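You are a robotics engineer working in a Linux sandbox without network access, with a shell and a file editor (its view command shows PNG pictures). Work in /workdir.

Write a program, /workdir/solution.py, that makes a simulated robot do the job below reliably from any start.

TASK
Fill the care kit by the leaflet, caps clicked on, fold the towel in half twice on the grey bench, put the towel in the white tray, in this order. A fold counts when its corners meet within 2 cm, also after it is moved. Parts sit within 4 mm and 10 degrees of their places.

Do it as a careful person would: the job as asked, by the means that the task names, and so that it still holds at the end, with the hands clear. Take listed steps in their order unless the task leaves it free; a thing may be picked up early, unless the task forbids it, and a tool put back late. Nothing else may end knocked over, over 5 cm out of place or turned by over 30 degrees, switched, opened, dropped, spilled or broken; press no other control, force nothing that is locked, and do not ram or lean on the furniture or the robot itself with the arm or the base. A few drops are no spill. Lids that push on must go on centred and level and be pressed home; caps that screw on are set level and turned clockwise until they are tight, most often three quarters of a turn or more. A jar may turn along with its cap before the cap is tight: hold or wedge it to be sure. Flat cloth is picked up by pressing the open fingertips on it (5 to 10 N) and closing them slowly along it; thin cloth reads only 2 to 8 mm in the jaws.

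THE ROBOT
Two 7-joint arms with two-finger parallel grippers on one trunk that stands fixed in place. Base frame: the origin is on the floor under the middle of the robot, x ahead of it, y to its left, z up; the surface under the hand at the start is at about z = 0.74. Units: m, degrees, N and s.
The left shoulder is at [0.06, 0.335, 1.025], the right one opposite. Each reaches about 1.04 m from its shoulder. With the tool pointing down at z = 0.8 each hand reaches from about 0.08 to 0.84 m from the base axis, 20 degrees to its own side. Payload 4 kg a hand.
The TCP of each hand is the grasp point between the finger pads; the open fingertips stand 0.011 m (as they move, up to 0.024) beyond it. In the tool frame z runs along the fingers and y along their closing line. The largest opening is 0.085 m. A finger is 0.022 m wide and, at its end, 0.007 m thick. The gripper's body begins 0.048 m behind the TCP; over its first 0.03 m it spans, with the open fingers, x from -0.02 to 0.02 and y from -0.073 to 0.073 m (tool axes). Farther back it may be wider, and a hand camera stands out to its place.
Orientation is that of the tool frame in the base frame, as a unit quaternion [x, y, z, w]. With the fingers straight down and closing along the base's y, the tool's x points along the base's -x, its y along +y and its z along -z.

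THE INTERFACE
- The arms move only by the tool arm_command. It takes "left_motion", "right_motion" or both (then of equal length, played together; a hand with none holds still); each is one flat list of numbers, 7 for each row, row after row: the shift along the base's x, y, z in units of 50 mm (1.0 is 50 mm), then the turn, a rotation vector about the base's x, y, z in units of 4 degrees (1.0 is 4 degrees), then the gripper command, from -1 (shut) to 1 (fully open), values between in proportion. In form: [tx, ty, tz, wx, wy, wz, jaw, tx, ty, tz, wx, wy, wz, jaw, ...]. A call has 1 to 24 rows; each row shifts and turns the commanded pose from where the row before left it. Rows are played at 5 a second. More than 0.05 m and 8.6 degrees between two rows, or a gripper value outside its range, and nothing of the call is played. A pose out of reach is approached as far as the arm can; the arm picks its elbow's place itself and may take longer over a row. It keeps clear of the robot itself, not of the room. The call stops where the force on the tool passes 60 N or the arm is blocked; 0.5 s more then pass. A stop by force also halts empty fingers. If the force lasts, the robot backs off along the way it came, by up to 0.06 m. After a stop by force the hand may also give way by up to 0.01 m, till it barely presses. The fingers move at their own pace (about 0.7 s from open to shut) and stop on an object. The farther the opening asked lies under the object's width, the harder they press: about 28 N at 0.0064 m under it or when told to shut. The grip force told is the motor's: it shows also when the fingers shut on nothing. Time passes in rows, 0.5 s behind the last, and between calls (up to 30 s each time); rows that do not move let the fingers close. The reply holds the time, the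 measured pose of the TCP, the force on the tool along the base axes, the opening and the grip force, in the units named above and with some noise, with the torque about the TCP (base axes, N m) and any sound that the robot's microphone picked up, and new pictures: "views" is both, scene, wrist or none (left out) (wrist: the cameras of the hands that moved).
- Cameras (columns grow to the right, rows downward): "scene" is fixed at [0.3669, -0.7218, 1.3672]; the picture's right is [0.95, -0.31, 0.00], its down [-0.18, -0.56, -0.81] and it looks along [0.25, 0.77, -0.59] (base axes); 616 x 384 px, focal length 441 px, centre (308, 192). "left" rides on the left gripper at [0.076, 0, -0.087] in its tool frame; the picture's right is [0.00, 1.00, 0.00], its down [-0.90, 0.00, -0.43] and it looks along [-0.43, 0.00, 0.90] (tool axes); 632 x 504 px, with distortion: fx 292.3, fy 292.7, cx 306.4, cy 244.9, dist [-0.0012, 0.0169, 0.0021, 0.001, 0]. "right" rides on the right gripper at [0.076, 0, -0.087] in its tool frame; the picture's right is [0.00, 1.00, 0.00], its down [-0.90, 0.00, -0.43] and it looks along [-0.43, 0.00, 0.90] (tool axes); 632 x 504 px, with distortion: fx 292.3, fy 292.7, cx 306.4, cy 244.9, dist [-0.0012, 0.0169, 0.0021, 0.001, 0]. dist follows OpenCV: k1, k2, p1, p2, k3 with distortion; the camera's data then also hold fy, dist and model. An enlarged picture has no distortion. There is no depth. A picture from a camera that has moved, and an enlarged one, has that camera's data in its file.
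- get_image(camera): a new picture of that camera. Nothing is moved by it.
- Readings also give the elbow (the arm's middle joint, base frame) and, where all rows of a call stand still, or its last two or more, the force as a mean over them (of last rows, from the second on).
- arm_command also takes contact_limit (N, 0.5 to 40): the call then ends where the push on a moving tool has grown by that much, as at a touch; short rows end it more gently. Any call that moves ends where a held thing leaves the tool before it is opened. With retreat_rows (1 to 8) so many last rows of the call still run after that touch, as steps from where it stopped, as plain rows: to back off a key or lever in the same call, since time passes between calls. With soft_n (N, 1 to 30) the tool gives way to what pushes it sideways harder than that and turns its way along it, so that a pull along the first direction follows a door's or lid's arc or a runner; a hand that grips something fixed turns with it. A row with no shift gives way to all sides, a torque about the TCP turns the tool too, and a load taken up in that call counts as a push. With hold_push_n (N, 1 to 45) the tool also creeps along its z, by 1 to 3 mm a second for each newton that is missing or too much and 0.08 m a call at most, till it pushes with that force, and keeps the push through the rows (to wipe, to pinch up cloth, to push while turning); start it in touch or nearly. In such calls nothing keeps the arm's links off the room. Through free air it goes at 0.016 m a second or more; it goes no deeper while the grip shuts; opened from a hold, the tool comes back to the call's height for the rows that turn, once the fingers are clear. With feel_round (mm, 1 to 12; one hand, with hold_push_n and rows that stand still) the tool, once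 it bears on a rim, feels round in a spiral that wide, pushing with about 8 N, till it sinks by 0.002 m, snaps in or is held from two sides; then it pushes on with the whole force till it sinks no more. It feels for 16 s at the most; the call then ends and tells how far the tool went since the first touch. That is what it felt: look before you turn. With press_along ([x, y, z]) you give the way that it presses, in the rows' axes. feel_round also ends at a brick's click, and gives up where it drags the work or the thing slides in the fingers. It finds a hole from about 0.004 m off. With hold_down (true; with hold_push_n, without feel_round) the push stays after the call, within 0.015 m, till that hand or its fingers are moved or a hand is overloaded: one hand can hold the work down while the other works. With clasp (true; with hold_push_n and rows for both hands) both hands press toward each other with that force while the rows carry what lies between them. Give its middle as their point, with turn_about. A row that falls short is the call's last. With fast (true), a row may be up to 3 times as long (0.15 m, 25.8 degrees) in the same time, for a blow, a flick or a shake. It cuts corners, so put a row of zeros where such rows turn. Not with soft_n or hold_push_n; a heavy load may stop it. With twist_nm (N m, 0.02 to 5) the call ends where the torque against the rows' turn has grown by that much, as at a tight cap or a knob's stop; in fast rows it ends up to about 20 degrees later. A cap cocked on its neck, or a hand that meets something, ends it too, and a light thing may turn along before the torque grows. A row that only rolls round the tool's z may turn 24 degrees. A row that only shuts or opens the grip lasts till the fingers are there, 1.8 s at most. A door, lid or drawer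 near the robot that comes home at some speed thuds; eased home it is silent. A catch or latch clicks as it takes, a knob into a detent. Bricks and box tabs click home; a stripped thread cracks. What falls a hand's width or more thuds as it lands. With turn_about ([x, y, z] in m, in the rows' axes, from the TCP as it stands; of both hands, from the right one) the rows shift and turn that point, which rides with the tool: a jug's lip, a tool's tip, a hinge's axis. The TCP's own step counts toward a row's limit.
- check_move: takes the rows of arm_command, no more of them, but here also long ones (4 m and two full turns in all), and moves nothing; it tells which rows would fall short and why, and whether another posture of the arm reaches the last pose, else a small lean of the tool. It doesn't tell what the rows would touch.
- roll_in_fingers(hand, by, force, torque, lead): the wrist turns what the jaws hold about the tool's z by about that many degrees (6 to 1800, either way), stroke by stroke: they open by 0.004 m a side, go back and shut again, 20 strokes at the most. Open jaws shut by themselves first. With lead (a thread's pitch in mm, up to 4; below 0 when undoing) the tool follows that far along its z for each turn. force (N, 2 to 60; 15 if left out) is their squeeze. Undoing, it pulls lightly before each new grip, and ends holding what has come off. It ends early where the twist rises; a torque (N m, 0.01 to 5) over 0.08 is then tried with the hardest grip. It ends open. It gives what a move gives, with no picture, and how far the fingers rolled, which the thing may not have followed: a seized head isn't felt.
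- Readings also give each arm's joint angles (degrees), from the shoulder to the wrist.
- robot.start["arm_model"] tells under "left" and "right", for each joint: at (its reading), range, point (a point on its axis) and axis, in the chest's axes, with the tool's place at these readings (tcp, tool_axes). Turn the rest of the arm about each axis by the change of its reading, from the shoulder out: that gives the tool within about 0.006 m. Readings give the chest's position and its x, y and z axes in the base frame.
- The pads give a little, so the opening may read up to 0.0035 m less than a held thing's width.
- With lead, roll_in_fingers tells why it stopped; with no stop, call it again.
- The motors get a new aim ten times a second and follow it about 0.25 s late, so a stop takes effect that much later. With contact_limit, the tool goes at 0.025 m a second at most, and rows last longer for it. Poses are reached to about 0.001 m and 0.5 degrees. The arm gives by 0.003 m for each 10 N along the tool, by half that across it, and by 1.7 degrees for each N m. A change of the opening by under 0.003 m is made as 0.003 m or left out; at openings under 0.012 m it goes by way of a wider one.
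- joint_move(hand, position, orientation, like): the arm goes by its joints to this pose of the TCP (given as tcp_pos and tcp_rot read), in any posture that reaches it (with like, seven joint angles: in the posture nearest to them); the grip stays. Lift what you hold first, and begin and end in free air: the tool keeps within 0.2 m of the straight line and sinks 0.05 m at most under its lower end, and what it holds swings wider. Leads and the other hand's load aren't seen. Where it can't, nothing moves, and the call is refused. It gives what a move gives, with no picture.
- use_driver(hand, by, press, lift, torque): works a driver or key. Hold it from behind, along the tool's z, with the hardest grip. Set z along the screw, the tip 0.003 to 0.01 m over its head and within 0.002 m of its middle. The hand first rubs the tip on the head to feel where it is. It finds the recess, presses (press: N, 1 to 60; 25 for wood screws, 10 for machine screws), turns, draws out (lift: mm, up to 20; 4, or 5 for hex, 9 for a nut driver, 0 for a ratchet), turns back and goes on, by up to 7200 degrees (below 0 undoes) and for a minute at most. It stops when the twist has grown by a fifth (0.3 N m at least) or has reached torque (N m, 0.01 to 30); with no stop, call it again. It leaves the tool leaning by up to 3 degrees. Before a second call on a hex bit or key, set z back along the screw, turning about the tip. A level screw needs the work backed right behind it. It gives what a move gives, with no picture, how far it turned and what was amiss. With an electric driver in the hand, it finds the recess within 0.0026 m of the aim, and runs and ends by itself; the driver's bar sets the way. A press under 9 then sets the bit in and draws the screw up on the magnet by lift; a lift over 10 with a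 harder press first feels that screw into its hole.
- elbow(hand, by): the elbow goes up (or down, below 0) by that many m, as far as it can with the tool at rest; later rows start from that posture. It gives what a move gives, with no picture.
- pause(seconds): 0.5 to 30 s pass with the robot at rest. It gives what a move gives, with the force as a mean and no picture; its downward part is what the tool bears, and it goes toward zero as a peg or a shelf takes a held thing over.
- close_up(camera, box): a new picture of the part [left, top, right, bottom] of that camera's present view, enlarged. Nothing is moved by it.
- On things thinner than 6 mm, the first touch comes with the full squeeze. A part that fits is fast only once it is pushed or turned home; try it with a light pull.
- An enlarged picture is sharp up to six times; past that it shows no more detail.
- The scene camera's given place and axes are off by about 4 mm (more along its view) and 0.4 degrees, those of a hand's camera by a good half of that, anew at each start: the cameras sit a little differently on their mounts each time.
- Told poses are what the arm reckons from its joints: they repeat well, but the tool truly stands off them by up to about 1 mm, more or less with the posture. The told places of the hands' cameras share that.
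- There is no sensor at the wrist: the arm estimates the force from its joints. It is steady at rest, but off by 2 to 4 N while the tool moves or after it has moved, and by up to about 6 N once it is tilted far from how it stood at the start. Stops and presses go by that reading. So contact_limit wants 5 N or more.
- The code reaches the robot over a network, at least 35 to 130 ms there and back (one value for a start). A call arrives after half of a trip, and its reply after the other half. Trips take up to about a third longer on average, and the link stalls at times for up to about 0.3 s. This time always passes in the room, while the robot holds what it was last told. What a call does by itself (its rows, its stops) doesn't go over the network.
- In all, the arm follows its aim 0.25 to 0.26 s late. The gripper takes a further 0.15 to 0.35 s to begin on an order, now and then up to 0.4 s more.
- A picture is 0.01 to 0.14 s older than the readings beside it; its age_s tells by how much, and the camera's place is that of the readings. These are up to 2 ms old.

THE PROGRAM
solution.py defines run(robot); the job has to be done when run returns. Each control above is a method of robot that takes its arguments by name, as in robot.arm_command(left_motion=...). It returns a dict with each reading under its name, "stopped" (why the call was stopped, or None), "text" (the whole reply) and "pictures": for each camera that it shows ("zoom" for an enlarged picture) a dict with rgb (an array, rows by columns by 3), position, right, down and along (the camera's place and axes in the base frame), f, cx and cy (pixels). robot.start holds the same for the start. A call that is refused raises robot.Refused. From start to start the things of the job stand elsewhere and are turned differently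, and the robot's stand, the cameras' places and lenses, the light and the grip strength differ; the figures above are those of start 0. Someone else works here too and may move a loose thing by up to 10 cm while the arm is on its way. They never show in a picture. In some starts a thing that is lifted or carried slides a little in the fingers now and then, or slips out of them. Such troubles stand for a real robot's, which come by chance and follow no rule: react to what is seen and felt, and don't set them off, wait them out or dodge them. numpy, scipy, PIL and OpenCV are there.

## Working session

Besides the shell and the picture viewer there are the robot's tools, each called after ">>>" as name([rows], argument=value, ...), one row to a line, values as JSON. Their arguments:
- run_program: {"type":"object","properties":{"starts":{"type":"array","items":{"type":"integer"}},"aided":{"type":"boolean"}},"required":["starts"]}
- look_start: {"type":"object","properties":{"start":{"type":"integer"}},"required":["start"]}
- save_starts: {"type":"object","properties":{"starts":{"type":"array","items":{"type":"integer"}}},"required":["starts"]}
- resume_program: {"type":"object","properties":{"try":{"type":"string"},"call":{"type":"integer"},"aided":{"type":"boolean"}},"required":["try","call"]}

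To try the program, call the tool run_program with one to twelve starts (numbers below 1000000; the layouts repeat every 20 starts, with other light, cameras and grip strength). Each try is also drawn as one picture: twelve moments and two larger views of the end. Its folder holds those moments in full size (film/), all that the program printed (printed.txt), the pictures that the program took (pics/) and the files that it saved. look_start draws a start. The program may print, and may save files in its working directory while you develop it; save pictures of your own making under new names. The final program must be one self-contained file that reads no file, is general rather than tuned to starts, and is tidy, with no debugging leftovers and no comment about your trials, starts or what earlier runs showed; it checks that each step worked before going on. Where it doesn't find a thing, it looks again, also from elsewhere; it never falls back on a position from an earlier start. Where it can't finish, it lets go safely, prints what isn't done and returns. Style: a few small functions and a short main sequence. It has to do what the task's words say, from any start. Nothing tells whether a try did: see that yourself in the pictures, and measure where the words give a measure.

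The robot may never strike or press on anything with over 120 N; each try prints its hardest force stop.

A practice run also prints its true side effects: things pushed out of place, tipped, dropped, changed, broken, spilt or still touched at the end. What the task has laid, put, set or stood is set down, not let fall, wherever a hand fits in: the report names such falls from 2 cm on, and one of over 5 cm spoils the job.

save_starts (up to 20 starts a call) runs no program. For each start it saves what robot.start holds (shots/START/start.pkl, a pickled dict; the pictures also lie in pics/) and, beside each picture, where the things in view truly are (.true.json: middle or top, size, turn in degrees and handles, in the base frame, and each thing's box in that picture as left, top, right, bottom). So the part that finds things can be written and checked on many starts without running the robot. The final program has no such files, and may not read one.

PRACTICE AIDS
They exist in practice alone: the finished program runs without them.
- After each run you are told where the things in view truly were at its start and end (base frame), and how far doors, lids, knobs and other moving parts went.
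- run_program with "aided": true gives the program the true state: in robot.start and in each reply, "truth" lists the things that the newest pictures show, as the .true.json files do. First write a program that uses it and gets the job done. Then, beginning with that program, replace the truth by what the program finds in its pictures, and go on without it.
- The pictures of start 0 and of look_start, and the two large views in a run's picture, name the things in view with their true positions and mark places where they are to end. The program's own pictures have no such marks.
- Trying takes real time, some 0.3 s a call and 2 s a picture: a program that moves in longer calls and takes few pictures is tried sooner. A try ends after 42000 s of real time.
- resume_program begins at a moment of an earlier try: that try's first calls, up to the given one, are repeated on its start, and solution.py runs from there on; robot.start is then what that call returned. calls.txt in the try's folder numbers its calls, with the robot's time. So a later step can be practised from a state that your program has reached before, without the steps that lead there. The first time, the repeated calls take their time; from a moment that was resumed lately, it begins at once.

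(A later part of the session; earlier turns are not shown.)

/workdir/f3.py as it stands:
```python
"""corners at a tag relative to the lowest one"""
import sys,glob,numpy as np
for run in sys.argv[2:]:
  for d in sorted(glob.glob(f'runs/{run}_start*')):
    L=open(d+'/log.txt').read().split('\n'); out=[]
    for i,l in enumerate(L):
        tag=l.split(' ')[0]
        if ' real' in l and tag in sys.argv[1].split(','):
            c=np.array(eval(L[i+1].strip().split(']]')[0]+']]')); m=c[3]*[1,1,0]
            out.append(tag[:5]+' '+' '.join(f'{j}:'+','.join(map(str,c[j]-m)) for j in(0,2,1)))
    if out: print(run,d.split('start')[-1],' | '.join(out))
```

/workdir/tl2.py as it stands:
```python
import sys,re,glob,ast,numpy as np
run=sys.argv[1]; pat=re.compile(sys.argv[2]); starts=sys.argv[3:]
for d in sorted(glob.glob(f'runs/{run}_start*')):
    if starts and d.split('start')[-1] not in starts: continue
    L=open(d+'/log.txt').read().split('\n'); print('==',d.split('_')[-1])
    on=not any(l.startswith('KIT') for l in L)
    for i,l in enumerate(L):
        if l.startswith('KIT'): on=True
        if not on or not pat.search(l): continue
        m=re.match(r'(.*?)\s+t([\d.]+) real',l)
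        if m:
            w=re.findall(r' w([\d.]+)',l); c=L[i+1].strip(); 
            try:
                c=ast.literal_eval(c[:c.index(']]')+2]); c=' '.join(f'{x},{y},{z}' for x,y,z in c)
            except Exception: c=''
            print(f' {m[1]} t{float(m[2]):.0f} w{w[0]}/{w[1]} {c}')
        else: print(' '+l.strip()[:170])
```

```bash
cd /workdir && python3 tl2.py 056 '.' 203 | grep -v "^ *\[\[" | cut -c1-175 | head -75
```

```text
== start203
 KIT done 0.0
 bench [0.3479, 0.3082, 0.2708] [ 0.6  0.4 -2.5 -0.9 -0.2  0.3] 0.95
 look area 0.0229 t25 w85.1/85.1 701,18,1 673,116,1 528,81,1 565,-4,1
 [([520.0, -15.0], 102, 0.42), ([735.0, 25.0], 82, 0.63), ([700.0, 136.0], 45, 0.0), ([576.0, 134.0], 115, 0.07), ([555.0, 123.0], 121, 0.02), ([484.0, 47.0], 96, 0.89)]
 option -0.07 [694.0, 72.0] 107 0.102 {'left': 180, 'right': -15} True
 corner [([733.0, 37.0], 80, 0.21)]
 pressed t34 w44.9/44.4 715,25,3 672,115,1 528,81,1 565,-4,1
 shut t36 w2.8/3.7 688,36,12 667,109,1 527,83,2 565,-5,1
 lifted t42 w2.8/3.7 429,30,308 447,108,285 466,115,53 470,-36,105
 span 0.169
 drawn t55 w2.8/3.7 622,20,62 628,197,29 389,225,2 423,-65,1
 look area 0.0738 t65 w85.1/83.5 646,-3,13 626,203,1 379,224,2 424,-64,1
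 [([423.0, -67.0], 85, 0.91), ([662.0, -7.0], 122, 0.0), ([379.0, 223.0], 92, 0.99)]
 find t67 w85.1/83.5 646,-3,13 626,203,1 379,224,2 424,-64,1
 corner [([422.0, -66.0], 85, 0.91)]
 flank t80 w2.1/70.4 612,-64,2 616,159,1 369,182,2 464,-85,54
 flank t82 w2.1/70.4 612,-64,2 616,159,1 369,182,2 464,-85,54
 flank [8.0, -11.0, 21.0] 0.0
 tip err [-1, -3, 2]
 rightgrip t89 w2.1/1.6 612,-64,2 616,159,1 369,182,2 464,-85,53
 right off [[-27, 5, -16]] w 1.6
 find t97 w85.1/1.6 617,-64,1 616,159,1 370,182,2 410,-51,30
 corner [([369.0, 183.0], 92, 0.99)]
 slid t106 w85.1/1.6 600,-4,1 633,239,1 401,334,-8 400,58,30
 find t107 w85.1/1.6 600,-4,1 633,239,1 401,334,-8 400,58,30
 edge 0.0 overhang 0.024 0.024
 under t116 w79.1/1.6 600,-4,1 633,239,1 402,334,9 400,58,30
 gripped t120 w1.6/1.6 600,-4,1 633,239,1 403,335,9 400,58,30
 left off [[-24, 0, -25]] w 1.6
 held t123 w1.6/1.6 600,-4,1 631,242,1 403,331,58 401,57,47
 lifted t127 w1.6/1.6 435,-7,71 425,253,74 439,265,348 426,17,346
 span 0.244
 drawn t137 w1.6/1.6 427,-19,9 414,256,2 647,268,84 636,16,84
 look area 0.0698 t149 w83.5/85.1 431,-17,9 429,261,2 637,281,8 610,-7,4
 [([428.0, -20.0], 79, 0.72), ([667.0, -10.0], 92, 0.92), ([676.0, 288.0], 80, 0.71), ([436.0, 270.0], 100, 0.1), ([421.0, 253.0], 97, 0.1)]
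 find t151 w83.5/85.1 431,-17,9 429,261,2 637,281,8 610,-7,4
 corner [([429.0, -19.0], 80, 0.73)]
 flank t163 w2.3/72.0 446,-30,107 415,222,2 621,232,9 531,-30,46
 Beginning anew: no corner hangs from the left hand
 look area 0.0268 t173 w85.1/85.1 551,85,24 421,203,1 626,212,8 450,65,5
 [([424.0, 165.0], 118, 0.03), ([452.0, 65.0], 53, 0.0), ([660.0, 198.0], 82, 0.8), ([429.0, 212.0], 105, 0.05), ([413.0, 192.0], 82, 0.06)]
 option -0.27 [456.0, 133.0] 108 0.111 {'left': 180, 'right': 0} True
 pressed t181 w44.9/44.4 551,85,22 421,204,1 626,212,8 443,68,0
 shut t184 w2.3/2.8 553,86,25 451,214,16 622,215,8 484,78,1
 lifted t189 w2.3/2.8 535,105,124 428,151,315 464,56,76 416,19,296
 span 0.218
 drawn t204 w2.3/2.8 588,130,1 620,254,73 568,96,1 608,8,51
 look area 0.0340 t213 w83.3/84.9 589,129,1 655,261,14 569,96,1 606,2,23
 [([620.0, -22.0], 112, 0.21), ([662.0, 256.0], 116, 0.02), ([509.0, 196.0], 122, 0.04), ([500.0, 53.0], 124, 0.05)]
 option -1.22 [569.0, 33.0] 147 0.106 {'left': 0, 'right': 0} True
 corner [([620.0, -19.0], 102, 0.6)]
 pressed t223 w43.7/44.4 588,128,1 654,262,14 569,96,1 615,16,25
 shut t227 w6.4/3.7 595,127,1 652,264,14 573,88,1 632,18,30
 lifted t232 w2.8/2.8 429,-28,39 432,170,51 414,97,277 430,16,329
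 span 0.105
 drawn t242 w2.8/2.8 396,-29,8 397,169,1 598,106,38 622,15,81
 look area 0.0556 t253 w85.1/84.9 403,-30,9 405,169,1 609,116,22 678,-4,1
 Not done: fold the towel twice, put the towel in the tray (dev time limit).
```

```bash
cd /workdir && python3 pv2.py 5 320 0.24 '056_200,203,207:look:left:m'
```

```text
15
```

View /workdir/viz/a.png

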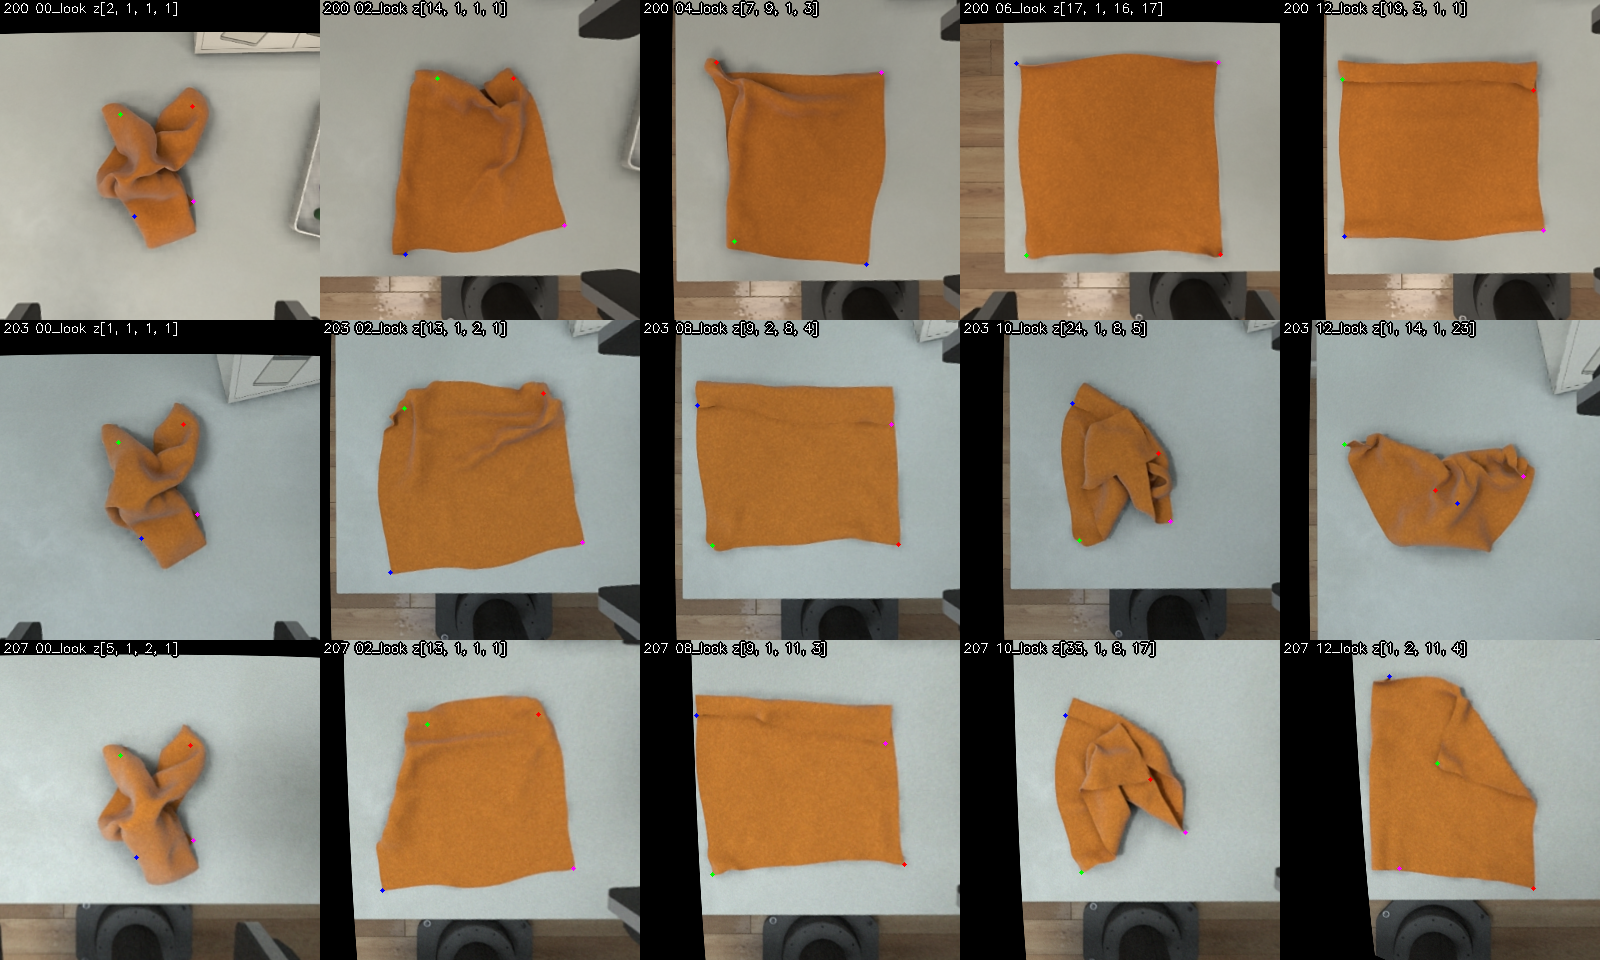

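```bash
cd /workdir && python3 tl2.py 056 '^flank|   flank|tip err|right off|Beginning|left off|edge' | python3 -c "
import sys,re
last=None
for l in sys.stdin:
    l=l.rstrip()
    if l.startswith('=='): print(); print(l,end=' '); continue
    if l.startswith(' flank t'):
        if last=='f': continue
        last='f'; c=l.split()[3:]; c=[tuple(map(int,x.split(','))) for x in c]; k=min(range(4),key=lambda i:c[i][1]+c[i][0]); print(); print('  c%d'%k,c[k],l.split()[2][:4],end=' '); continue
    last=None
    if l.count('], [')>=1: continue
    print('|',l.strip().replace(', ',',').replace('overhang','oh')[:44],end=' ')
"; ls runs/056_start203/pics | head -50 | tr '\n' ' '
```

```text
== start200 
  c0 (390, 69, 79) w2.5 | flank [-8.0,-4.0,44.0] 2.0 | tip err [5,-8,0] | right off [[-33,-3,-22]] w 2.0 | edge 0.0 oh 0.016 0.016 | left off [[-24,-4,-22]] w 1.5 
  c3 (475, 65, 51) w2.5 | flank [27.0,-4.0,15.0] 0.1 | tip err [-2,-1,-1] | edge -0.001 oh 0.024 0.024 | left off [[-27,-3,-23]] w 2.0 | Beginning anew: a corner is not where it sho 
== start201 
  c3 (414, -21, 53) w2.0 | flank [13.0,-5.0,14.0] 0.1 | tip err [-2,3,-4] | right off [[-24,4,-26]] w 1.5 | edge -0.003 oh 0.022 0.022 | left off [[-30,1,-19]] w 1.5 
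  c0 (391, -1, 74) w2.5 | flank [-9.0,-4.0,34.0] 0.1 | tip err [0,2,-5] | right off [[-30,-1,-28]] w 1.5 | edge -0.003 oh 0.017 0.017 | left off [[-11,0,-7]] w 2.0 | edge 0.0 oh 0.023 0.023 | edge 0.0 oh 0.035 0.028 | tip err [6,-9,8] | Beginning anew: the right hand did not get a 
== start202 
  c3 (436, -78, 57) w2.4 | flank [2.0,-6.0,19.0] 0.3 | tip err [-2,0,-3] | right off [[-26,3,-26]] w 1.6 | edge 0.0 oh 0.022 0.022 | left off [[-28,0,-19]] w 2.0 
  c0 (425, -46, 73) w2.4 | flank [-10.0,-2.0,33.0] 0.2 | tip err [1,0,-5] | right off [[-27,2,-29]] w 1.6 | edge 0.0 oh 0.016 0.016 | left off [[-23,0,-26]] w 2.0 | edge 0.0 oh 0.02 0.02 | edge 0.0 oh 0.042 0.027 | tip err [1,-1,1] | Beginning anew: the right hand did not get a 
== start203 
  c3 (464, -85, 54) w2.1 | flank [8.0,-11.0,21.0] 0.0 | tip err [-1,-3,2] | right off [[-27,5,-16]] w 1.6 | edge 0.0 oh 0.024 0.024 | left off [[-24,0,-25]] w 1.6 
  c0 (446, -30, 107) w2.3 | Beginning anew: no corner hangs from the lef 
== start204 
  c3 (459, -32, 51) w2.1 | flank [10.0,-6.0,16.0] 0.0 | tip err [-3,0,0] | right off [[-27,-1,-22]] w 1.6 | edge 0.0 oh 0.024 0.024 | left off [[-25,2,-21]] w 1.6 
  c0 (425, -5, 76) w2.3 | flank [-14.0,-7.0,40.0] 0.2 | tip err [-3,1,-1] | right off [[-17,14,-22]] w 1.6 | edge 0.0 oh 0.027 0.027 | left off [[-23,0,-25]] w 1.6 | edge 0.0 oh 0.025 0.025 | edge 0.0 oh 0.04 0.028 | tip err [2,-2,6] | Beginning anew: the right hand did not get a 
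== start205 
  c3 (371, -77, 53) w2.3 | flank [9.0,-8.0,19.0] 0.2 | tip err [2,1,1] | right off [[-29,-1,-22]] w 1.7 | edge -0.001 oh 0.023 0.023 | left off [[-26,3,-24]] w 2.0 
  c0 (354, -48, 71) w2.3 | flank [-7.0,-9.0,36.0] 0.4 | tip err [3,0,1] | right off [[-27,10,-24]] w 1.7 | edge -0.002 oh 0.019 0.019 | left off [[-23,0,-29]] w 2.0 | edge 0.0 oh 0.023 0.023 | edge 0.0 oh 0.038 0.031 | tip err [0,-6,5] | Beginning anew: the right hand did not get a 
== start206 
  c3 (496, 81, 53) w2.0 | flank [17.0,-1.0,20.0] 0.1 | tip err [-2,0,2] | right off [[-29,11,-22]] w 1.7 | edge 0.0 oh 0.023 0.023 | left off [[-29,-1,-23]] w 1.7 
  c0 (467, 96, 59) w2.5 | flank [1.0,-13.0,23.0] 0.1 | tip err [0,2,-1] | edge 0.0 oh 0.02 0.02 | left off [[-22,0,-20]] w 2.0 | edge -0.0 oh 0.024 0.024 | Beginning anew: the second fold is askew 
== start207 
  c3 (517, -128, 54) w2.0 | flank [12.0,-11.0,20.0] 0.4 | tip err [1,-2,1] | right off [[-27,4,-19]] w 1.6 | edge 0.0 oh 0.023 0.023 | left off [[-27,1,-23]] w 2.0 
  c0 (498, -96, 102) w2.4 | Beginning anew: no corner hangs from the lef 
== start208 
  c3 (380, -68, 52) w2.0 | flank [13.0,-8.0,19.0] 0.2 | tip err [1,-2,2] | right off [[-30,0,-19]] w 1.5 | edge -0.001 oh 0.024 0.024 | left off [[-29,0,-24]] w 2.0 
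  c0 (342, -48, 76) w2.4 | flank [-10.0,-6.0,42.0] 0.1 | tip err [2,-2,1] | right off [[-31,0,-21]] w 2.0 | edge 0.0 oh 0.02 0.02 | left off [[-20,0,-24]] w 2.0 | edge 0.0 oh 0.022 0.022 | edge -0.004 oh 0.039 0.028 | tip err [6,-1,2] 
== start210 
  c3 (383, -130, 54) w2.0 | flank [9.0,-5.0,15.0] 0.1 | tip err [0,3,-4] | right off [[-27,3,-27]] w 1.5 | edge 0.0 oh 0.023 0.023 | left off [[-27,1,-22]] w 1.5 
  c0 (359, -100, 71) w2.4 | flank [-0.0,-9.0,33.0] 0.1 | tip err [3,1,-3] | right off [[-30,0,-24]] w 1.5 | edge -0.003 oh 0.017 0.017 | left off [[-12,-1,-9]] w 2.0 | edge 0.0 oh 0.023 0.023 | edge 0.0 oh 0.04 0.03 | tip err [1,0,4] | Beginning anew: the right hand did not get a 
== start212 
  c3 (348, -61, 55) w2.3 | flank [12.0,-8.0,17.0] 0.1 | tip err [3,2,-3] | right off [[-26,6,-24]] w 1.7 | edge 0.0 oh 0.025 0.025 | left off [[-29,3,-24]] w 1.7 
  c0 (359, -44, 64) w2.0 | flank [-7.0,-11.0,24.0] 0.1 | tip err [7,0,-4] | edge 0.0 oh 0.02 0.02 | left off [[-24,-7,-20]] w 1.7 | edge 0.0 oh 0.023 0.023 | edge 0.0 oh 0.039 0.032 | tip err [-3,-6,6] 
== start218 
  c3 (392, 77, 60) w2.4 | flank [-5.0,-8.0,23.0] 0.2 | tip err [-1,0,-2] | right off [[-26,2,-26]] w 2.1 | edge 0.0 oh 0.024 0.024 | left off [[-26,2,-21]] w 2.1 
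  c0 (363, 114, 79) w2.4 | flank [-18.0,-5.0,41.0] 0.2 | tip err [0,0,-3] | right off [[-26,1,-25]] w 2.1 | edge -0.001 oh 0.022 0.022 | left off [[-21,-8,-23]] w 1.5 | edge 0.0 oh 0.025 0.025 | edge 0.0 oh 0.035 0.033 | tip err [7,-7,10] 000_left.json 000_left.png 000_right.json 000_right.png 000_scene.json 000_scene.png 001_left.json 001_left.png 003_left.json 003_left.png 004_left.json 004_left.png 005_left.json 005_left.png 007_left.json 007_left.png 008_left.json 008_left.png 008_right.json 008_right.png 010_left.json 010_left.png 010_right.json 010_right.png 011_left.json 011_left.png 011_right.json 011_right.png 015_left.json 015_left.png 015_right.json 015_right.png 033_left.json 033_left.png 033_right.json 033_right.png 035_left.json 035_left.png 043_right.json 043_right.png 044_zoom.json 044_zoom.png 045_right.json 045_right.png 047_zoom.json 047_zoom.png 055_left.json 055_left.png 062_left.json 062_left.png 
```

```bash
cd /workdir && python3 - <<'E'
import glob,cv2,numpy as np
tiles=[]
for s in (203,207,208,204,218):
    z=sorted(glob.glob(f'runs/056_start{s}/pics/*_zoom.png'))
    print(s,[f.split('/')[-1][:3] for f in z])
    for f in ([z[0]]+z[2:4]) :
        im=cv2.resize(cv2.imread(f),(320,256)); cv2.putText(im,f'{s} {f.split("/")[-1][:3]}',(3,14),0,0.5,(255,255,255),1); tiles.append(im)
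while len(tiles)%5: tiles.append(tiles[0]*0)
cv2.imwrite('viz/a.png',np.vstack([np.hstack(tiles[i:i+5]) for i in range(0,len(tiles),5)]))
E
```

```text
203 ['044', '047', '092']
207 ['042', '044', '090']
208 ['044', '047', '094', '097', '154']
204 ['043', '046', '091', '094', '148']
218 ['042', '044', '089', '092', '151']
```

View /workdir/viz/a.png

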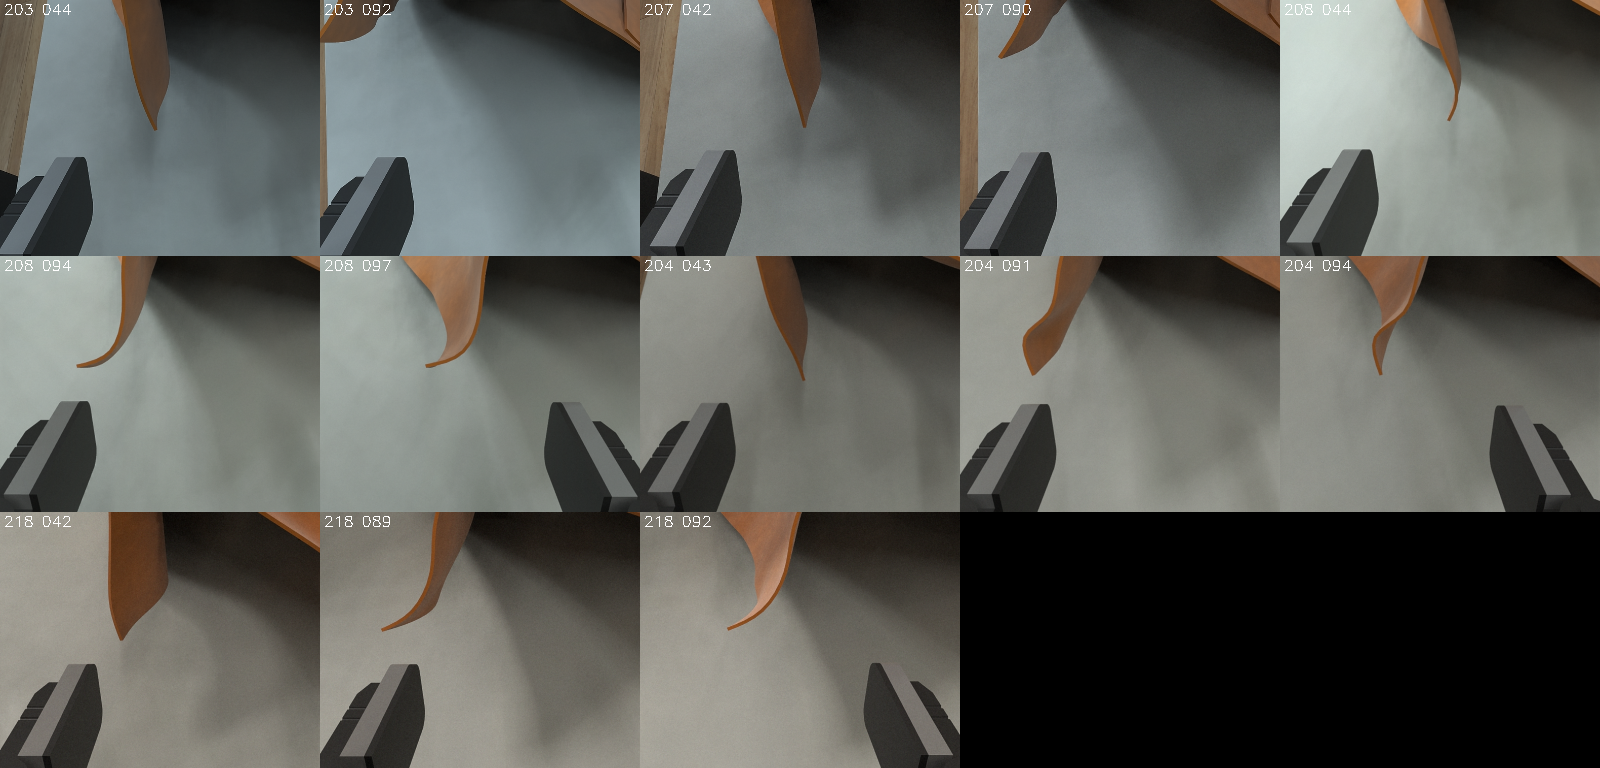

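```bash
cd /workdir && python3 tl2.py 056 '.' 200 | grep -v "^ *\[\[" | cut -c1-175 | sed -n '2,75p' | grep -v "^ find\|^ flank t\|pressed\|^ shut\|under"
```

```text
 KIT done 0.0
 bench [0.348, 0.409, 0.3034] [ 0.   1.2 -3.4  0.2  4.6  2.1] 0.95
 look area 0.0236 t22 w85.3/85.3 695,95,2 683,203,1 529,182,1 552,93,1
 [([506.0, 92.0], 102, 0.4), ([723.0, 98.0], 79, 0.23), ([694.0, 229.0], 51, 0.0), ([598.0, 236.0], 122, 0.01), ([565.0, 230.0], 114, 0.04), ([482.0, 159.0], 98, 0.82)]
 option -0.22 [687.0, 156.0] 101 0.111 {'left': 180, 'right': -30} True
 corner [([731.0, 103.0], 90, 0.46)]
 lifted t40 w4.5/4.0 424,117,309 441,199,290 454,245,49 449,65,103
 span 0.124
 drawn t51 w4.5/4.0 616,116,63 627,228,39 375,268,1 418,32,1
 look area 0.0555 t60 w85.3/85.3 642,113,14 645,225,1 380,273,1 424,33,1
 [([425.0, 31.0], 85, 0.9), ([663.0, 120.0], 91, 0.91), ([659.0, 256.0], 102, 0.56), ([383.0, 291.0], 66, 0.09)]
 option 3.63 [537.0, 88.0] 19 0.211 {'left': 180, 'right': 180} True
 corner [([656.0, 121.0], 104, 0.47)]
 corner [([424.0, 33.0], 85, 0.92)]
 lifted t76 w3.2/2.7 432,341,318 451,306,90 412,133,34 428,102,302
 span 0.215
 drawn t86 w3.2/2.7 625,355,75 404,317,9 371,121,2 621,99,57
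 look area 0.0641 t94 w85.3/85.3 675,346,7 410,318,9 373,122,1 662,100,3
 [([373.0, 120.0], 88, 0.99), ([662.0, 95.0], 84, 0.89), ([682.0, 360.0], 13, 0.0), ([399.0, 332.0], 100, 0.79)]
 option 4.7 [518.0, 125.0] 175 0.251 {'left': 0, 'right': 0} True
 corner [([373.0, 121.0], 89, 0.98)]
 corner [([662.0, 100.0], 90, 0.96)]
 lifted t110 w2.5/2.7 428,82,36 443,356,36 427,372,300 431,83,299
 span 0.255
 drawn t121 w2.5/2.7 374,91,17 369,375,1 620,383,55 621,90,52
 look area 0.0854 t129 w84.0/83.3 379,88,17 372,375,1 657,384,16 658,90,17
 [([371.0, 81.0], 78, 0.63), ([665.0, 90.0], 86, 0.93), ([658.0, 384.0], 92, 0.96), ([368.0, 375.0], 83, 0.63)]
 corner [([374.0, 84.0], 81, 0.57)]
 flank [-8.0, -4.0, 44.0] 2.0
 tip err [5, -8, 0]
 rightgrip t153 w2.5/2.0 389,60,78 352,324,1 637,332,16 571,41,17
 right off [[-33, -3, -22]] w 2.0
 corner [([349.0, 325.0], 81, 0.7)]
 slid t169 w85.3/2.0 393,160,39 401,420,-20 681,382,16 586,100,17
 edge 0.0 overhang 0.016 0.016
 gripped t184 w1.5/2.0 393,160,39 403,435,4 681,382,16 586,100,17
 left off [[-24, -4, -22]] w 1.5
 held t186 w1.5/2.0 394,160,58 403,434,53 679,385,16 589,101,17
 lifted t190 w1.5/2.0 429,118,354 420,366,350 476,389,65 474,94,70
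 span 0.243
 drawn t200 w1.5/2.0 639,116,94 627,369,86 399,383,1 408,84,1
 untwist right [-3.9, 75.7, -82.5, 38.7, -147.4, -79.4, 38.6]
 now [1.4, 18.3, -12.6, 89.8, 4.2, 72.2, 10.4] 216.2
 look area 0.0770 t219 w85.3/85.3 620,103,19 639,385,3 403,383,1 413,83,1
 [([415.0, 81.0], 84, 0.9), ([665.0, 93.0], 86, 0.88), ([669.0, 394.0], 71, 0.32), ([404.0, 384.0], 88, 0.96)]
 corner [([414.0, 82.0], 84, 0.91)]
 flank [27.0, -4.0, 15.0] 0.1
 tip err [-2, -1, -1]
 rightgrip t243 w2.5/2.5 528,50,37 623,314,3 389,335,1 482,60,53
 right off [[21, 24, -50], [-25, 9, -29]] w 2.5
 corner [([405.0, 364.0], 91, 0.97)]
 slid t259 w85.3/2.5 452,128,34 622,349,3 404,435,-3 409,148,35
 edge -0.001 overhang 0.024 0.024
 gripped t273 w2.0/2.5 451,128,34 622,349,3 405,436,5 409,148,36
 left off [[-27, -3, -23]] w 2.0
 held t276 w2.0/2.5 446,132,35 616,351,3 404,432,55 408,146,53
```

```bash
cd /workdir && python3 tl2.py 056 'slid|under|gripped|edge|left off|^find' 201 210 202 206 | awk '/==/{n=0} {n++; if(n==1|| (n>=10 && n<=17)|| (n>=18&&n<=26)) print}' | cut -c1-130;  python3 pv2.py 6 266 0.07 '056_201,210,202,204,205,208:find:left:1:4,5'
```

```text
== start201
 find t161 w85.3/85.3 375,24,9 360,308,1 599,320,22 616,35,17
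 find t191 w84.8/1.5 360,35,44 346,268,1 584,274,22 524,-2,17
 slid t199 w84.8/1.5 348,111,50 350,361,-24 582,349,23 522,73,17
 find t200 w84.8/1.5 348,111,50 350,361,-24 582,349,23 522,73,17
 edge -0.003 overhang 0.017 0.017
 under t209 w78.8/1.5 348,111,50 353,366,1 582,349,23 522,73,17
 gripped t214 w2.0/1.5 348,111,50 360,370,3 582,349,23 522,73,17
 left off [[-11, 0, -7]] w 2.0
 find t253 w84.8/84.8 355,40,8 392,318,3 376,332,4 361,38,1
 slid t267 w84.8/84.8 374,92,8 392,369,-3 377,382,-14 381,91,1
 find t268 w84.8/84.8 374,92,8 392,369,-3 377,382,-14 381,91,1
 edge 0.0 overhang 0.023 0.023
 find t270 w84.8/84.8 374,92,8 392,369,-3 377,382,-14 381,91,1
 under t279 w78.8/84.8 374,92,8 397,370,1 383,388,-1 381,91,1
 gripped t284 w2.5/84.8 374,92,8 396,372,5 386,390,3 381,91,1
 left off [[-39, 1, -10], [-49, -6, -26]] w 2.5
 find t301 w85.3/84.8 373,92,7 387,111,9 376,97,13 381,90,1
== start202
 find t153 w85.2/85.2 407,-26,11 380,260,3 621,283,16 653,-2,23
 find t183 w84.8/1.6 395,-18,42 369,216,3 606,238,18 571,-46,22
 slid t191 w84.8/1.6 368,54,44 373,322,-22 612,300,17 546,21,22
 find t192 w84.8/1.6 368,54,44 373,322,-22 612,300,17 546,21,22
 edge 0.0 overhang 0.016 0.016
 under t201 w78.8/1.6 368,54,43 373,318,2 612,300,17 546,21,22
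 gripped t206 w2.0/1.6 368,54,43 374,336,9 612,300,17 546,21,22
 left off [[-23, 0, -26]] w 2.0
 find t251 w85.2/84.8 385,-12,9 401,275,5 400,281,4 389,-14,1
 slid t258 w85.2/84.8 401,40,9 403,330,-9 401,331,-12 405,38,1
 find t259 w85.2/84.8 401,40,9 403,330,-9 401,331,-12 405,38,1
 edge 0.0 overhang 0.02 0.02
 find t261 w85.2/84.8 401,40,9 403,330,-9 401,331,-12 405,38,1
 under t270 w79.2/84.8 401,40,9 404,331,3 402,336,1 405,38,1
 gripped t275 w2.8/84.8 401,40,9 408,333,6 403,337,2 405,38,1
 left off [[-50, -2, -22], [-55, -7, -24]] w 2.8
 find t291 w85.2/84.8 399,40,5 404,42,7 402,42,8 405,38,1
== start206
 find t147 w85.1/83.7 435,128,6 422,417,1 636,438,7 622,150,3
 find t176 w85.1/1.7 427,135,34 414,372,1 622,388,8 516,121,3
 slid t184 w85.1/1.7 412,203,34 420,472,-13 631,457,7 514,194,3
 find t186 w85.1/1.7 412,202,34 420,472,-13 631,457,7 514,194,3
 edge 0.0 overhang 0.02 0.02
 under t194 w79.2/1.7 412,202,34 418,479,0 631,457,7 514,194,3
 gripped t199 w2.0/1.7 412,202,34 417,482,7 631,457,7 514,194,3
 left off [[-22, 0, -20]] w 2.0
 find t236 w84.8/85.1 407,140,4 437,429,3 422,431,1 410,136,1
 slid t244 w84.8/85.1 419,194,5 435,479,-10 422,482,-12 421,189,1
 find t245 w84.8/85.1 419,194,5 435,479,-10 422,482,-12 421,189,1
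 edge -0.0 overhang 0.024 0.024
 find t247 w84.8/85.1 419,194,5 435,479,-10 422,482,-12 421,189,1
 under t255 w78.7/85.1 419,194,5 439,476,-8 425,481,-12 421,189,1
 gripped t260 w2.5/85.1 418,197,4 443,486,2 423,479,-22 421,192,1
 left off [[-39, -6, -22], [-59, -27, -8]] w 2.5
 find t276 w84.8/85.1 418,196,6 433,199,19 378,380,1 421,192,1
== start210
 find t163 w85.1/85.1 333,-73,7 311,217,1 543,233,21 566,-53,6
 find t192 w85.1/1.5 319,-61,38 300,171,1 527,187,20 485,-94,15
 slid t200 w85.1/1.5 310,11,44 312,268,-26 540,247,20 468,-28,15
 find t201 w85.1/1.5 310,11,44 312,268,-26 540,247,20 468,-28,15
 edge -0.003 overhang 0.017 0.017
 under t210 w79.2/1.5 310,12,44 313,276,2 541,247,20 468,-28,15
 gripped t215 w2.0/1.5 310,12,44 324,271,3 541,247,20 468,-28,15
 left off [[-12, -1, -9]] w 2.0
 find t261 w85.1/85.1 316,-62,8 339,213,2 322,229,1 317,-65,1
 slid t275 w85.1/85.1 322,-7,8 339,269,-3 322,281,-15 323,-10,1
 find t276 w85.1/85.1 322,-7,8 339,269,-3 322,281,-15 323,-10,1
 edge 0.0 overhang 0.023 0.023
 find t278 w85.1/85.1 322,-7,8 339,269,-3 322,281,-15 323,-10,1
 under t287 w78.3/85.1 322,-7,8 339,270,2 323,286,-3 323,-10,1
 gripped t292 w2.4/85.1 322,-7,8 340,270,1 324,287,-4 323,-10,1
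 left off [[-40, -2, -7], [-56, -12, -22]] w 2.4
 find t308 w85.1/85.1 320,-7,7 337,11,8 319,-3,13 322,-10,1
12
```

View /workdir/viz/a.png

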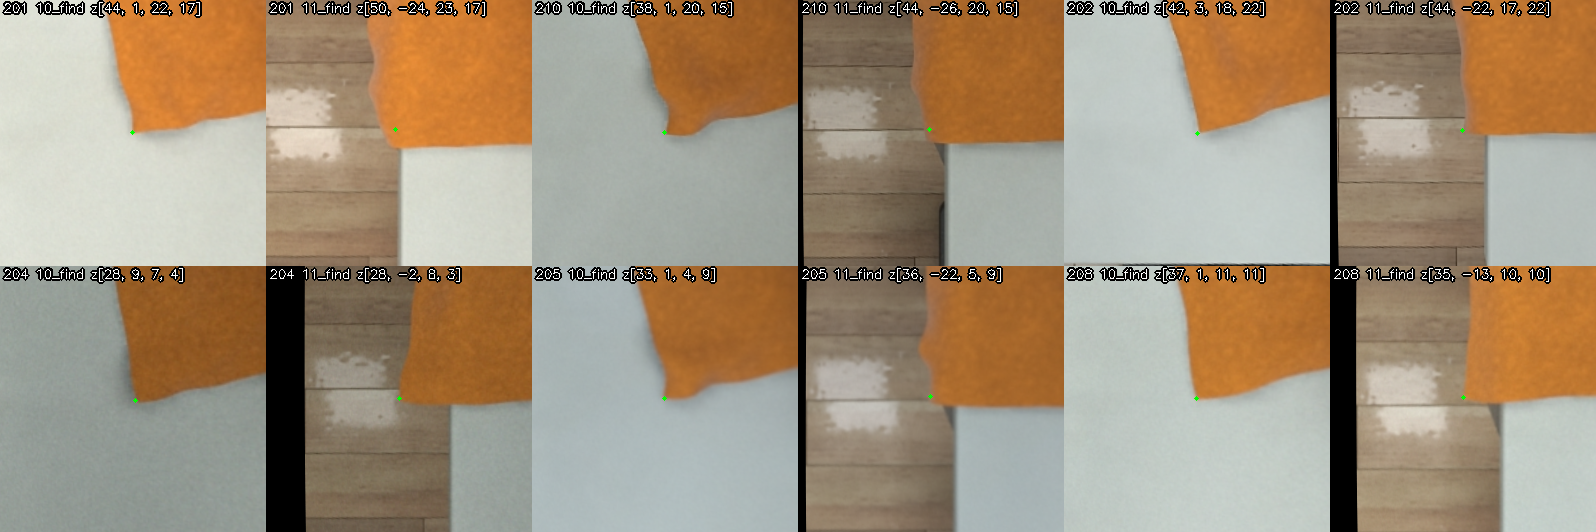

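```bash
cd /workdir && python3 f3.py FOLD2,slid,gripped,laid,END 056 | cut -c1-250; python3 f3.py FOLD1 056 | cut -c1-200;  python3 tl2.py 056 'near err|stack err|^landed|^off' 201 202 204 205 208 210 212 218 206| cut -c1-150
```

```text
056 200 slid 0:-193,60,39 2:95,282,16 1:-185,320,-20 | gripp 0:-193,60,39 2:95,282,16 1:-183,335,4 | slid 0:43,-20,34 2:-5,287,-3 1:213,201,3 | gripp 0:42,-20,34 2:-4,288,5 1:213,201,3
056 201 slid 0:195,-39,5 2:-7,279,-4 1:225,147,1 | gripp 0:195,-39,5 2:-8,278,8 1:225,147,1 | slid 0:-174,38,50 2:60,276,23 1:-172,288,-24 | gripp 0:-174,38,50 2:60,276,23 1:-162,297,3 | slid 0:-7,1,8 2:-4,291,-14 1:11,278,-3 | gripp 0:-7,1,8 2:5,299
056 202 slid 0:186,-57,1 2:-2,277,1 1:210,123,2 | gripp 0:186,-57,1 2:-1,276,7 1:210,123,2 | slid 0:-178,33,44 2:66,279,17 1:-173,301,-22 | gripp 0:-178,33,43 2:66,279,17 1:-172,315,9 | slid 0:-4,2,9 2:-4,293,-12 1:-2,292,-9 | gripp 0:-4,2,9 2:-2,299
056 203 slid 0:200,-62,1 2:1,276,-8 1:233,181,1 | gripp 0:200,-62,1 2:3,277,9 1:233,181,1
056 204 slid 0:220,-53,4 2:1,276,-4 1:204,157,2 | gripp 0:220,-53,4 2:3,274,9 1:204,157,2 | slid 0:-142,18,28 2:87,277,8 1:-149,306,-2 | gripp 0:-141,18,28 2:87,278,8 1:-148,305,9 | slid 0:3,3,3 2:3,295,-7 1:13,297,5 | gripp 0:3,3,3 2:5,298,3 1:12,29
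056 205 slid 0:202,-62,1 2:1,276,-6 1:250,167,2 | gripp 0:202,-62,1 2:3,276,11 1:250,168,2 | slid 0:-157,27,35 2:82,280,5 1:-155,298,-22 | gripp 0:-157,27,36 2:82,280,5 1:-153,314,10 | slid 0:-3,4,9 2:-2,293,-12 1:5,291,-9 | gripp 0:-3,3,9 2:0,298,-1
056 206 slid 0:234,-44,5 2:1,281,-11 1:241,154,1 | gripp 0:234,-43,5 2:-1,284,7 1:241,155,1 | slid 0:-102,9,34 2:117,263,7 1:-94,278,-13 | gripp 0:-102,8,34 2:117,263,7 1:-97,288,7 | slid 0:-2,5,5 2:1,293,-12 1:14,290,-10 | gripp 0:-3,5,4 2:2,287,-22
056 207 slid 0:171,-30,9 2:1,275,-5 1:220,134,1 | gripp 0:170,-30,9 2:0,275,9 1:219,134,1
056 208 slid 0:173,-36,12 2:2,271,-8 1:187,83,1 | gripp 0:173,-36,12 2:1,273,8 1:187,83,1 | slid 0:-163,25,35 2:88,278,10 1:-154,300,-13 | gripp 0:-163,25,35 2:88,278,11 1:-151,305,9 | slid 0:-9,9,6 2:-6,294,-11 1:2,296,-11 | gripp 0:-9,9,6 2:-5,298,
056 210 slid 0:193,-55,1 2:-1,281,-1 1:226,143,1 | gripp 0:193,-55,1 2:-1,281,9 1:226,143,1 | slid 0:-158,39,44 2:72,275,20 1:-156,296,-26 | gripp 0:-158,40,44 2:73,275,20 1:-144,299,3 | slid 0:-1,3,8 2:-1,291,-15 1:16,279,-3 | gripp 0:-1,3,8 2:1,297
056 212 slid 0:159,-51,1 2:0,280,-4 1:215,136,1 | gripp 0:159,-51,1 2:-1,280,11 1:215,136,1 | slid 0:-87,24,43 2:129,256,4 1:-71,288,-17 | gripp 0:-87,24,43 2:129,256,4 1:-71,298,0 | slid 0:-3,-2,14 2:-4,295,-11 1:-1,287,-4 | gripp 0:-3,-1,14 2:-2,30
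056 218 slid 0:203,-59,1 2:-1,279,-1 1:222,138,1 | gripp 0:203,-59,1 2:0,278,9 1:222,138,1 | slid 0:-214,49,39 2:76,281,1 1:-214,315,-21 | gripp 0:-214,49,39 2:76,281,1 1:-210,330,1 | slid 0:-7,5,10 2:-5,288,-15 1:2,286,-12 | gripp 0:-6,5,10 2:-2,296
056 201 FOLD1 0:-6,2,8 2:15,294,4 1:31,280,3
056 202 FOLD1 0:-4,2,9 2:11,295,4 1:12,289,5
056 204 FOLD1 0:3,3,3 2:29,294,2 1:40,293,9
056 205 FOLD1 0:-3,4,9 2:12,295,1 1:21,294,3
056 206 FOLD1 0:-3,4,4 2:12,295,1 1:27,293,3
056 208 FOLD1 0:-8,10,6 2:7,297,1 1:17,299,3
056 210 FOLD1 0:-1,3,8 2:5,294,1 1:22,278,2
056 212 FOLD1 0:-3,-1,14 2:16,296,1 1:19,287,3
056 218 FOLD1 0:-6,6,10 2:21,293,1 1:33,291,3
== start201
 near err [([-1, -1], 'z', 4, 'gap', 1), ([3, 4], 'z', 1, 'gap', -1)] 289
 near err [([-1, -2], 'z', 4, 'gap', 1), ([3, 3], 'z', 1, 'gap', -1)] 291
 landed t241 w2.0/1.5 369,51,40 397,314,15 376,332,4 362,38,1
 off t246 w17.5/18.5 355,40,8 392,318,3 376,332,4 361,38,1
 stack err [[-8, -1], [-1, -2]]
 off t297 w18.5/84.8 373,92,7 387,111,9 376,97,13 381,90,1
 offered t336 w4.0/70.7 367,148,328 397,122,322 394,129,339 364,159,310
 offered t344 w4.0/70.0 366,149,329 400,126,314 396,126,340 364,159,310
== start202
 near err [([0, -2], 'z', 4, 'gap', 1), ([5, 5], 'z', 1, 'gap', 0)] 288
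 near err [([0, -2], 'z', 4, 'gap', 1), ([3, 4], 'z', 1, 'gap', -1)] 288
 landed t231 w2.0/1.6 399,0,38 416,275,29 400,280,4 390,-14,1
 off t235 w17.6/18.4 385,-12,9 401,275,5 400,281,4 389,-14,1
 stack err [[-4, 1], [0, -1]]
 off t287 w18.0/84.8 399,40,5 404,42,7 402,42,8 405,38,1
 offered t326 w4.0/70.8 418,69,347 442,80,336 449,88,331 391,94,323
 offered t333 w4.0/70.4 419,71,349 432,81,322 449,87,331 391,94,324
== start204
 near err [([2, 0], 'z', 1, 'gap', 0), ([6, 3], 'z', 1, 'gap', 0)] 291
 near err [([2, -1], 'z', 1, 'gap', 1), ([4, 4], 'z', 1, 'gap', 0)] 291
 landed t226 w1.6/1.6 396,61,22 432,340,29 418,349,1 389,55,1
 off t235 w18.5/18.5 392,58,3 429,348,9 418,349,2 389,55,1
 stack err [[-1, 0], [-4, -3]]
 off t277 w18.5/85.3 417,92,3 422,92,7 413,93,8 417,88,1
 offered t317 w3.9/69.2 415,121,341 436,123,333 447,140,330 389,144,320
 offered t325 w3.9/70.7 419,119,342 438,123,329 448,141,329 388,143,321
== start205
 near err [([6, -1], 'z', 1, 'gap', 2), ([4, 0], 'z', 1, 'gap', 0)] 294
 near err [([6, -1], 'z', 1, 'gap', 2), ([4, 0], 'z', 1, 'gap', 1)] 293
 landed t237 w2.0/1.7 322,3,34 350,280,31 326,284,1 314,-9,1
 off t242 w17.5/17.5 311,-6,9 335,284,3 326,285,1 314,-10,1
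 stack err [[-3, 1], [0, -3]]
 off t287 w18.5/85.1 324,43,6 329,44,12 324,45,13 329,40,1
 offered t327 w4.0/71.6 375,94,335 397,66,339 399,75,343 368,104,318
 offered t335 w4.0/70.9 375,100,337 401,66,338 403,74,343 370,109,317
== start206
 near err [([4, 1], 'z', 1, 'gap', 1), ([2, 2], 'z', 1, 'gap', 1)] 292
 near err [([4, 1], 'z', 1, 'gap', 1), ([2, 2], 'z', 1, 'gap', 2)] 292
 landed t224 w2.0/1.7 412,149,31 443,425,25 422,431,1 411,138,1
 off t229 w17.6/18.5 407,140,4 437,429,3 422,431,1 410,136,1
 stack err [[-1, -1], [1, -6]]
 off t272 w18.5/85.1 418,196,6 433,199,19 378,380,1 421,192,1
== start208
 near err [([3, 1], 'z', 1, 'gap', 1), ([5, -4], 'z', 1, 'gap', 0)] 301
 near err [([2, 1], 'z', 1, 'gap', 2), ([4, -2], 'z', 1, 'gap', 0)] 299
 landed t230 w2.0/2.0 321,16,34 339,292,28 318,294,1 310,-2,1
 off t235 w17.6/17.6 303,7,6 328,296,3 318,294,1 311,-3,1
 stack err [[-8, 10], [1, 1]]
 off t285 w18.3/84.8 316,47,5 325,50,5 318,51,6 325,38,1
 offered t324 w4.1/72.0 392,71,346 397,72,337 404,79,342 370,116,301
 off t345 w30.0/17.6 362,-49,4 367,-37,3 359,-32,3 336,3,2
== start210
 near err [([3, 0], 'z', 1, 'gap', 3), ([7, -3], 'z', 1, 'gap', 0)] 297
 near err [([3, 0], 'z', 1, 'gap', 3), ([7, -3], 'z', 1, 'gap', 1)] 298
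 landed t240 w2.0/1.5 334,-50,39 348,214,16 322,228,1 317,-65,1
 off t245 w18.0/18.5 316,-62,8 339,213,2 322,229,1 317,-65,1
 stack err [[-2, 0], [-1, -3]]
 off t304 w17.6/85.1 320,-7,7 337,11,8 319,-3,13 322,-10,1
 offered t344 w4.0/69.3 400,20,344 413,28,316 430,40,327 371,44,321
 offered t352 w4.0/70.4 399,20,345 412,28,316 430,40,327 371,43,320
== start212
 near err [([0, -1], 'z', 3, 'gap', 1), ([4, -1], 'z', 1, 'gap', -1)] 296
 near err [([0, -1], 'z', 3, 'gap', 2), ([6, -2], 'z', 1, 'gap', 0)] 298
 landed t239 w1.7/1.7 320,-7,37 348,263,18 334,272,3 318,-24,1
 off t244 w17.5/18.5 315,-25,14 337,263,3 334,272,1 318,-24,1
 stack err [[0, 0], [-3, -2]]
 off t297 w18.2/85.1 329,36,12 326,52,11 332,43,11 334,38,1
 offered t337 w4.0/70.0 376,78,339 405,86,340 403,76,341 372,93,323
 off t358 w30.0/17.5 364,-34,16 360,-27,7 365,-32,8 338,53,1
== start218
 near err [([1, 1], 'z', 2, 'gap', 1), ([2, 1], 'z', 1, 'gap', -2)] 294
 near err [([1, 1], 'z', 2, 'gap', 2), ([2, 0], 'z', 1, 'gap', -2)] 295
 landed t220 w1.5/2.1 364,165,29 395,446,23 379,450,2 358,157,1
 off t224 w17.7/17.7 352,163,10 391,448,3 379,450,1 358,157,1
 stack err [[-4, 0], [3, -5]]
 off t283 w18.3/85.2 375,196,4 388,197,13 379,198,16 384,192,1
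 offered t324 w4.5/69.9 381,230,340 388,217,332 393,228,338 369,231,330
 off t347 w30.3/18.0 418,249,14 422,233,23 427,245,20 437,246,6
```

```bash
cd /workdir && for s in 206 218 204; do echo == $s; grep -E "^bench|^under|^gripped|short|!!" runs/056_start$s/log.txt | cut -c1-150 | sed -n '1p;6,7p'; done; python3 z2.py 3 500 '056_206,218,204:gripped:left:w' >/dev/null; python3 - <<'E'
import cv2
a=cv2.imread('/workdir/viz/a.png'); print(a.shape); cv2.imwrite('/workdir/viz/a.png',a[:800])
E
```

```text
== 206
bench [0.3492, 0.4595, 0.2175] [ 2.3  1.1 -1.4  2.4  3.5  1.3] 0.96
   short {'left': [-2.0, 65.0, -41.0, 0.0, 1.0, -17.0]}
under      t255.2 real2440 stop=None |l [0.481, 0.464, 0.782] F[-0.4, 0.3, -0.6] w78.7 |r [0.478, -0.551, 1.02] F[0.3, -0.9, -0.2] w85.1
== 218
bench [0.2488, 0.4605, -0.0198] [-0.3  1.1 -3.4 -4.5 -0.8 -0.2] 0.96
under      t266.3 real2434 stop=None |l [0.436, 0.464, 0.782] F[1.6, 0.9, -0.8] w79.2 |r [0.48, -0.55, 1.02] F[0.9, 0.4, 1.5] w85.2
gripped    t271.0 real2470 stop=None |l [0.437, 0.486, 0.749] F[0.8, 1.7, 0.9] w2.7 |r [0.48, -0.55, 1.02] F[1.0, 0.5, 1.5] w85.2
== 204
bench [0.2982, 0.3592, 0.0892] [-2.   1.  -0.4  1.9 -2.  -0.1] 0.95
under      t260.8 real2481 stop=None |l [0.479, 0.364, 0.783] F[-2.0, 0.3, 1.5] w79.3 |r [0.48, -0.551, 1.02] F[-0.5, 1.2, 0.2] w85.3
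gripped    t265.4 real2514 stop=None |l [0.479, 0.385, 0.75] F[-1.7, -2.0, 6.1] w2.3 |r [0.48, -0.551, 1.02] F[-0.5, 1.1, 0.2] w85.3
(1600, 1500, 3)
```

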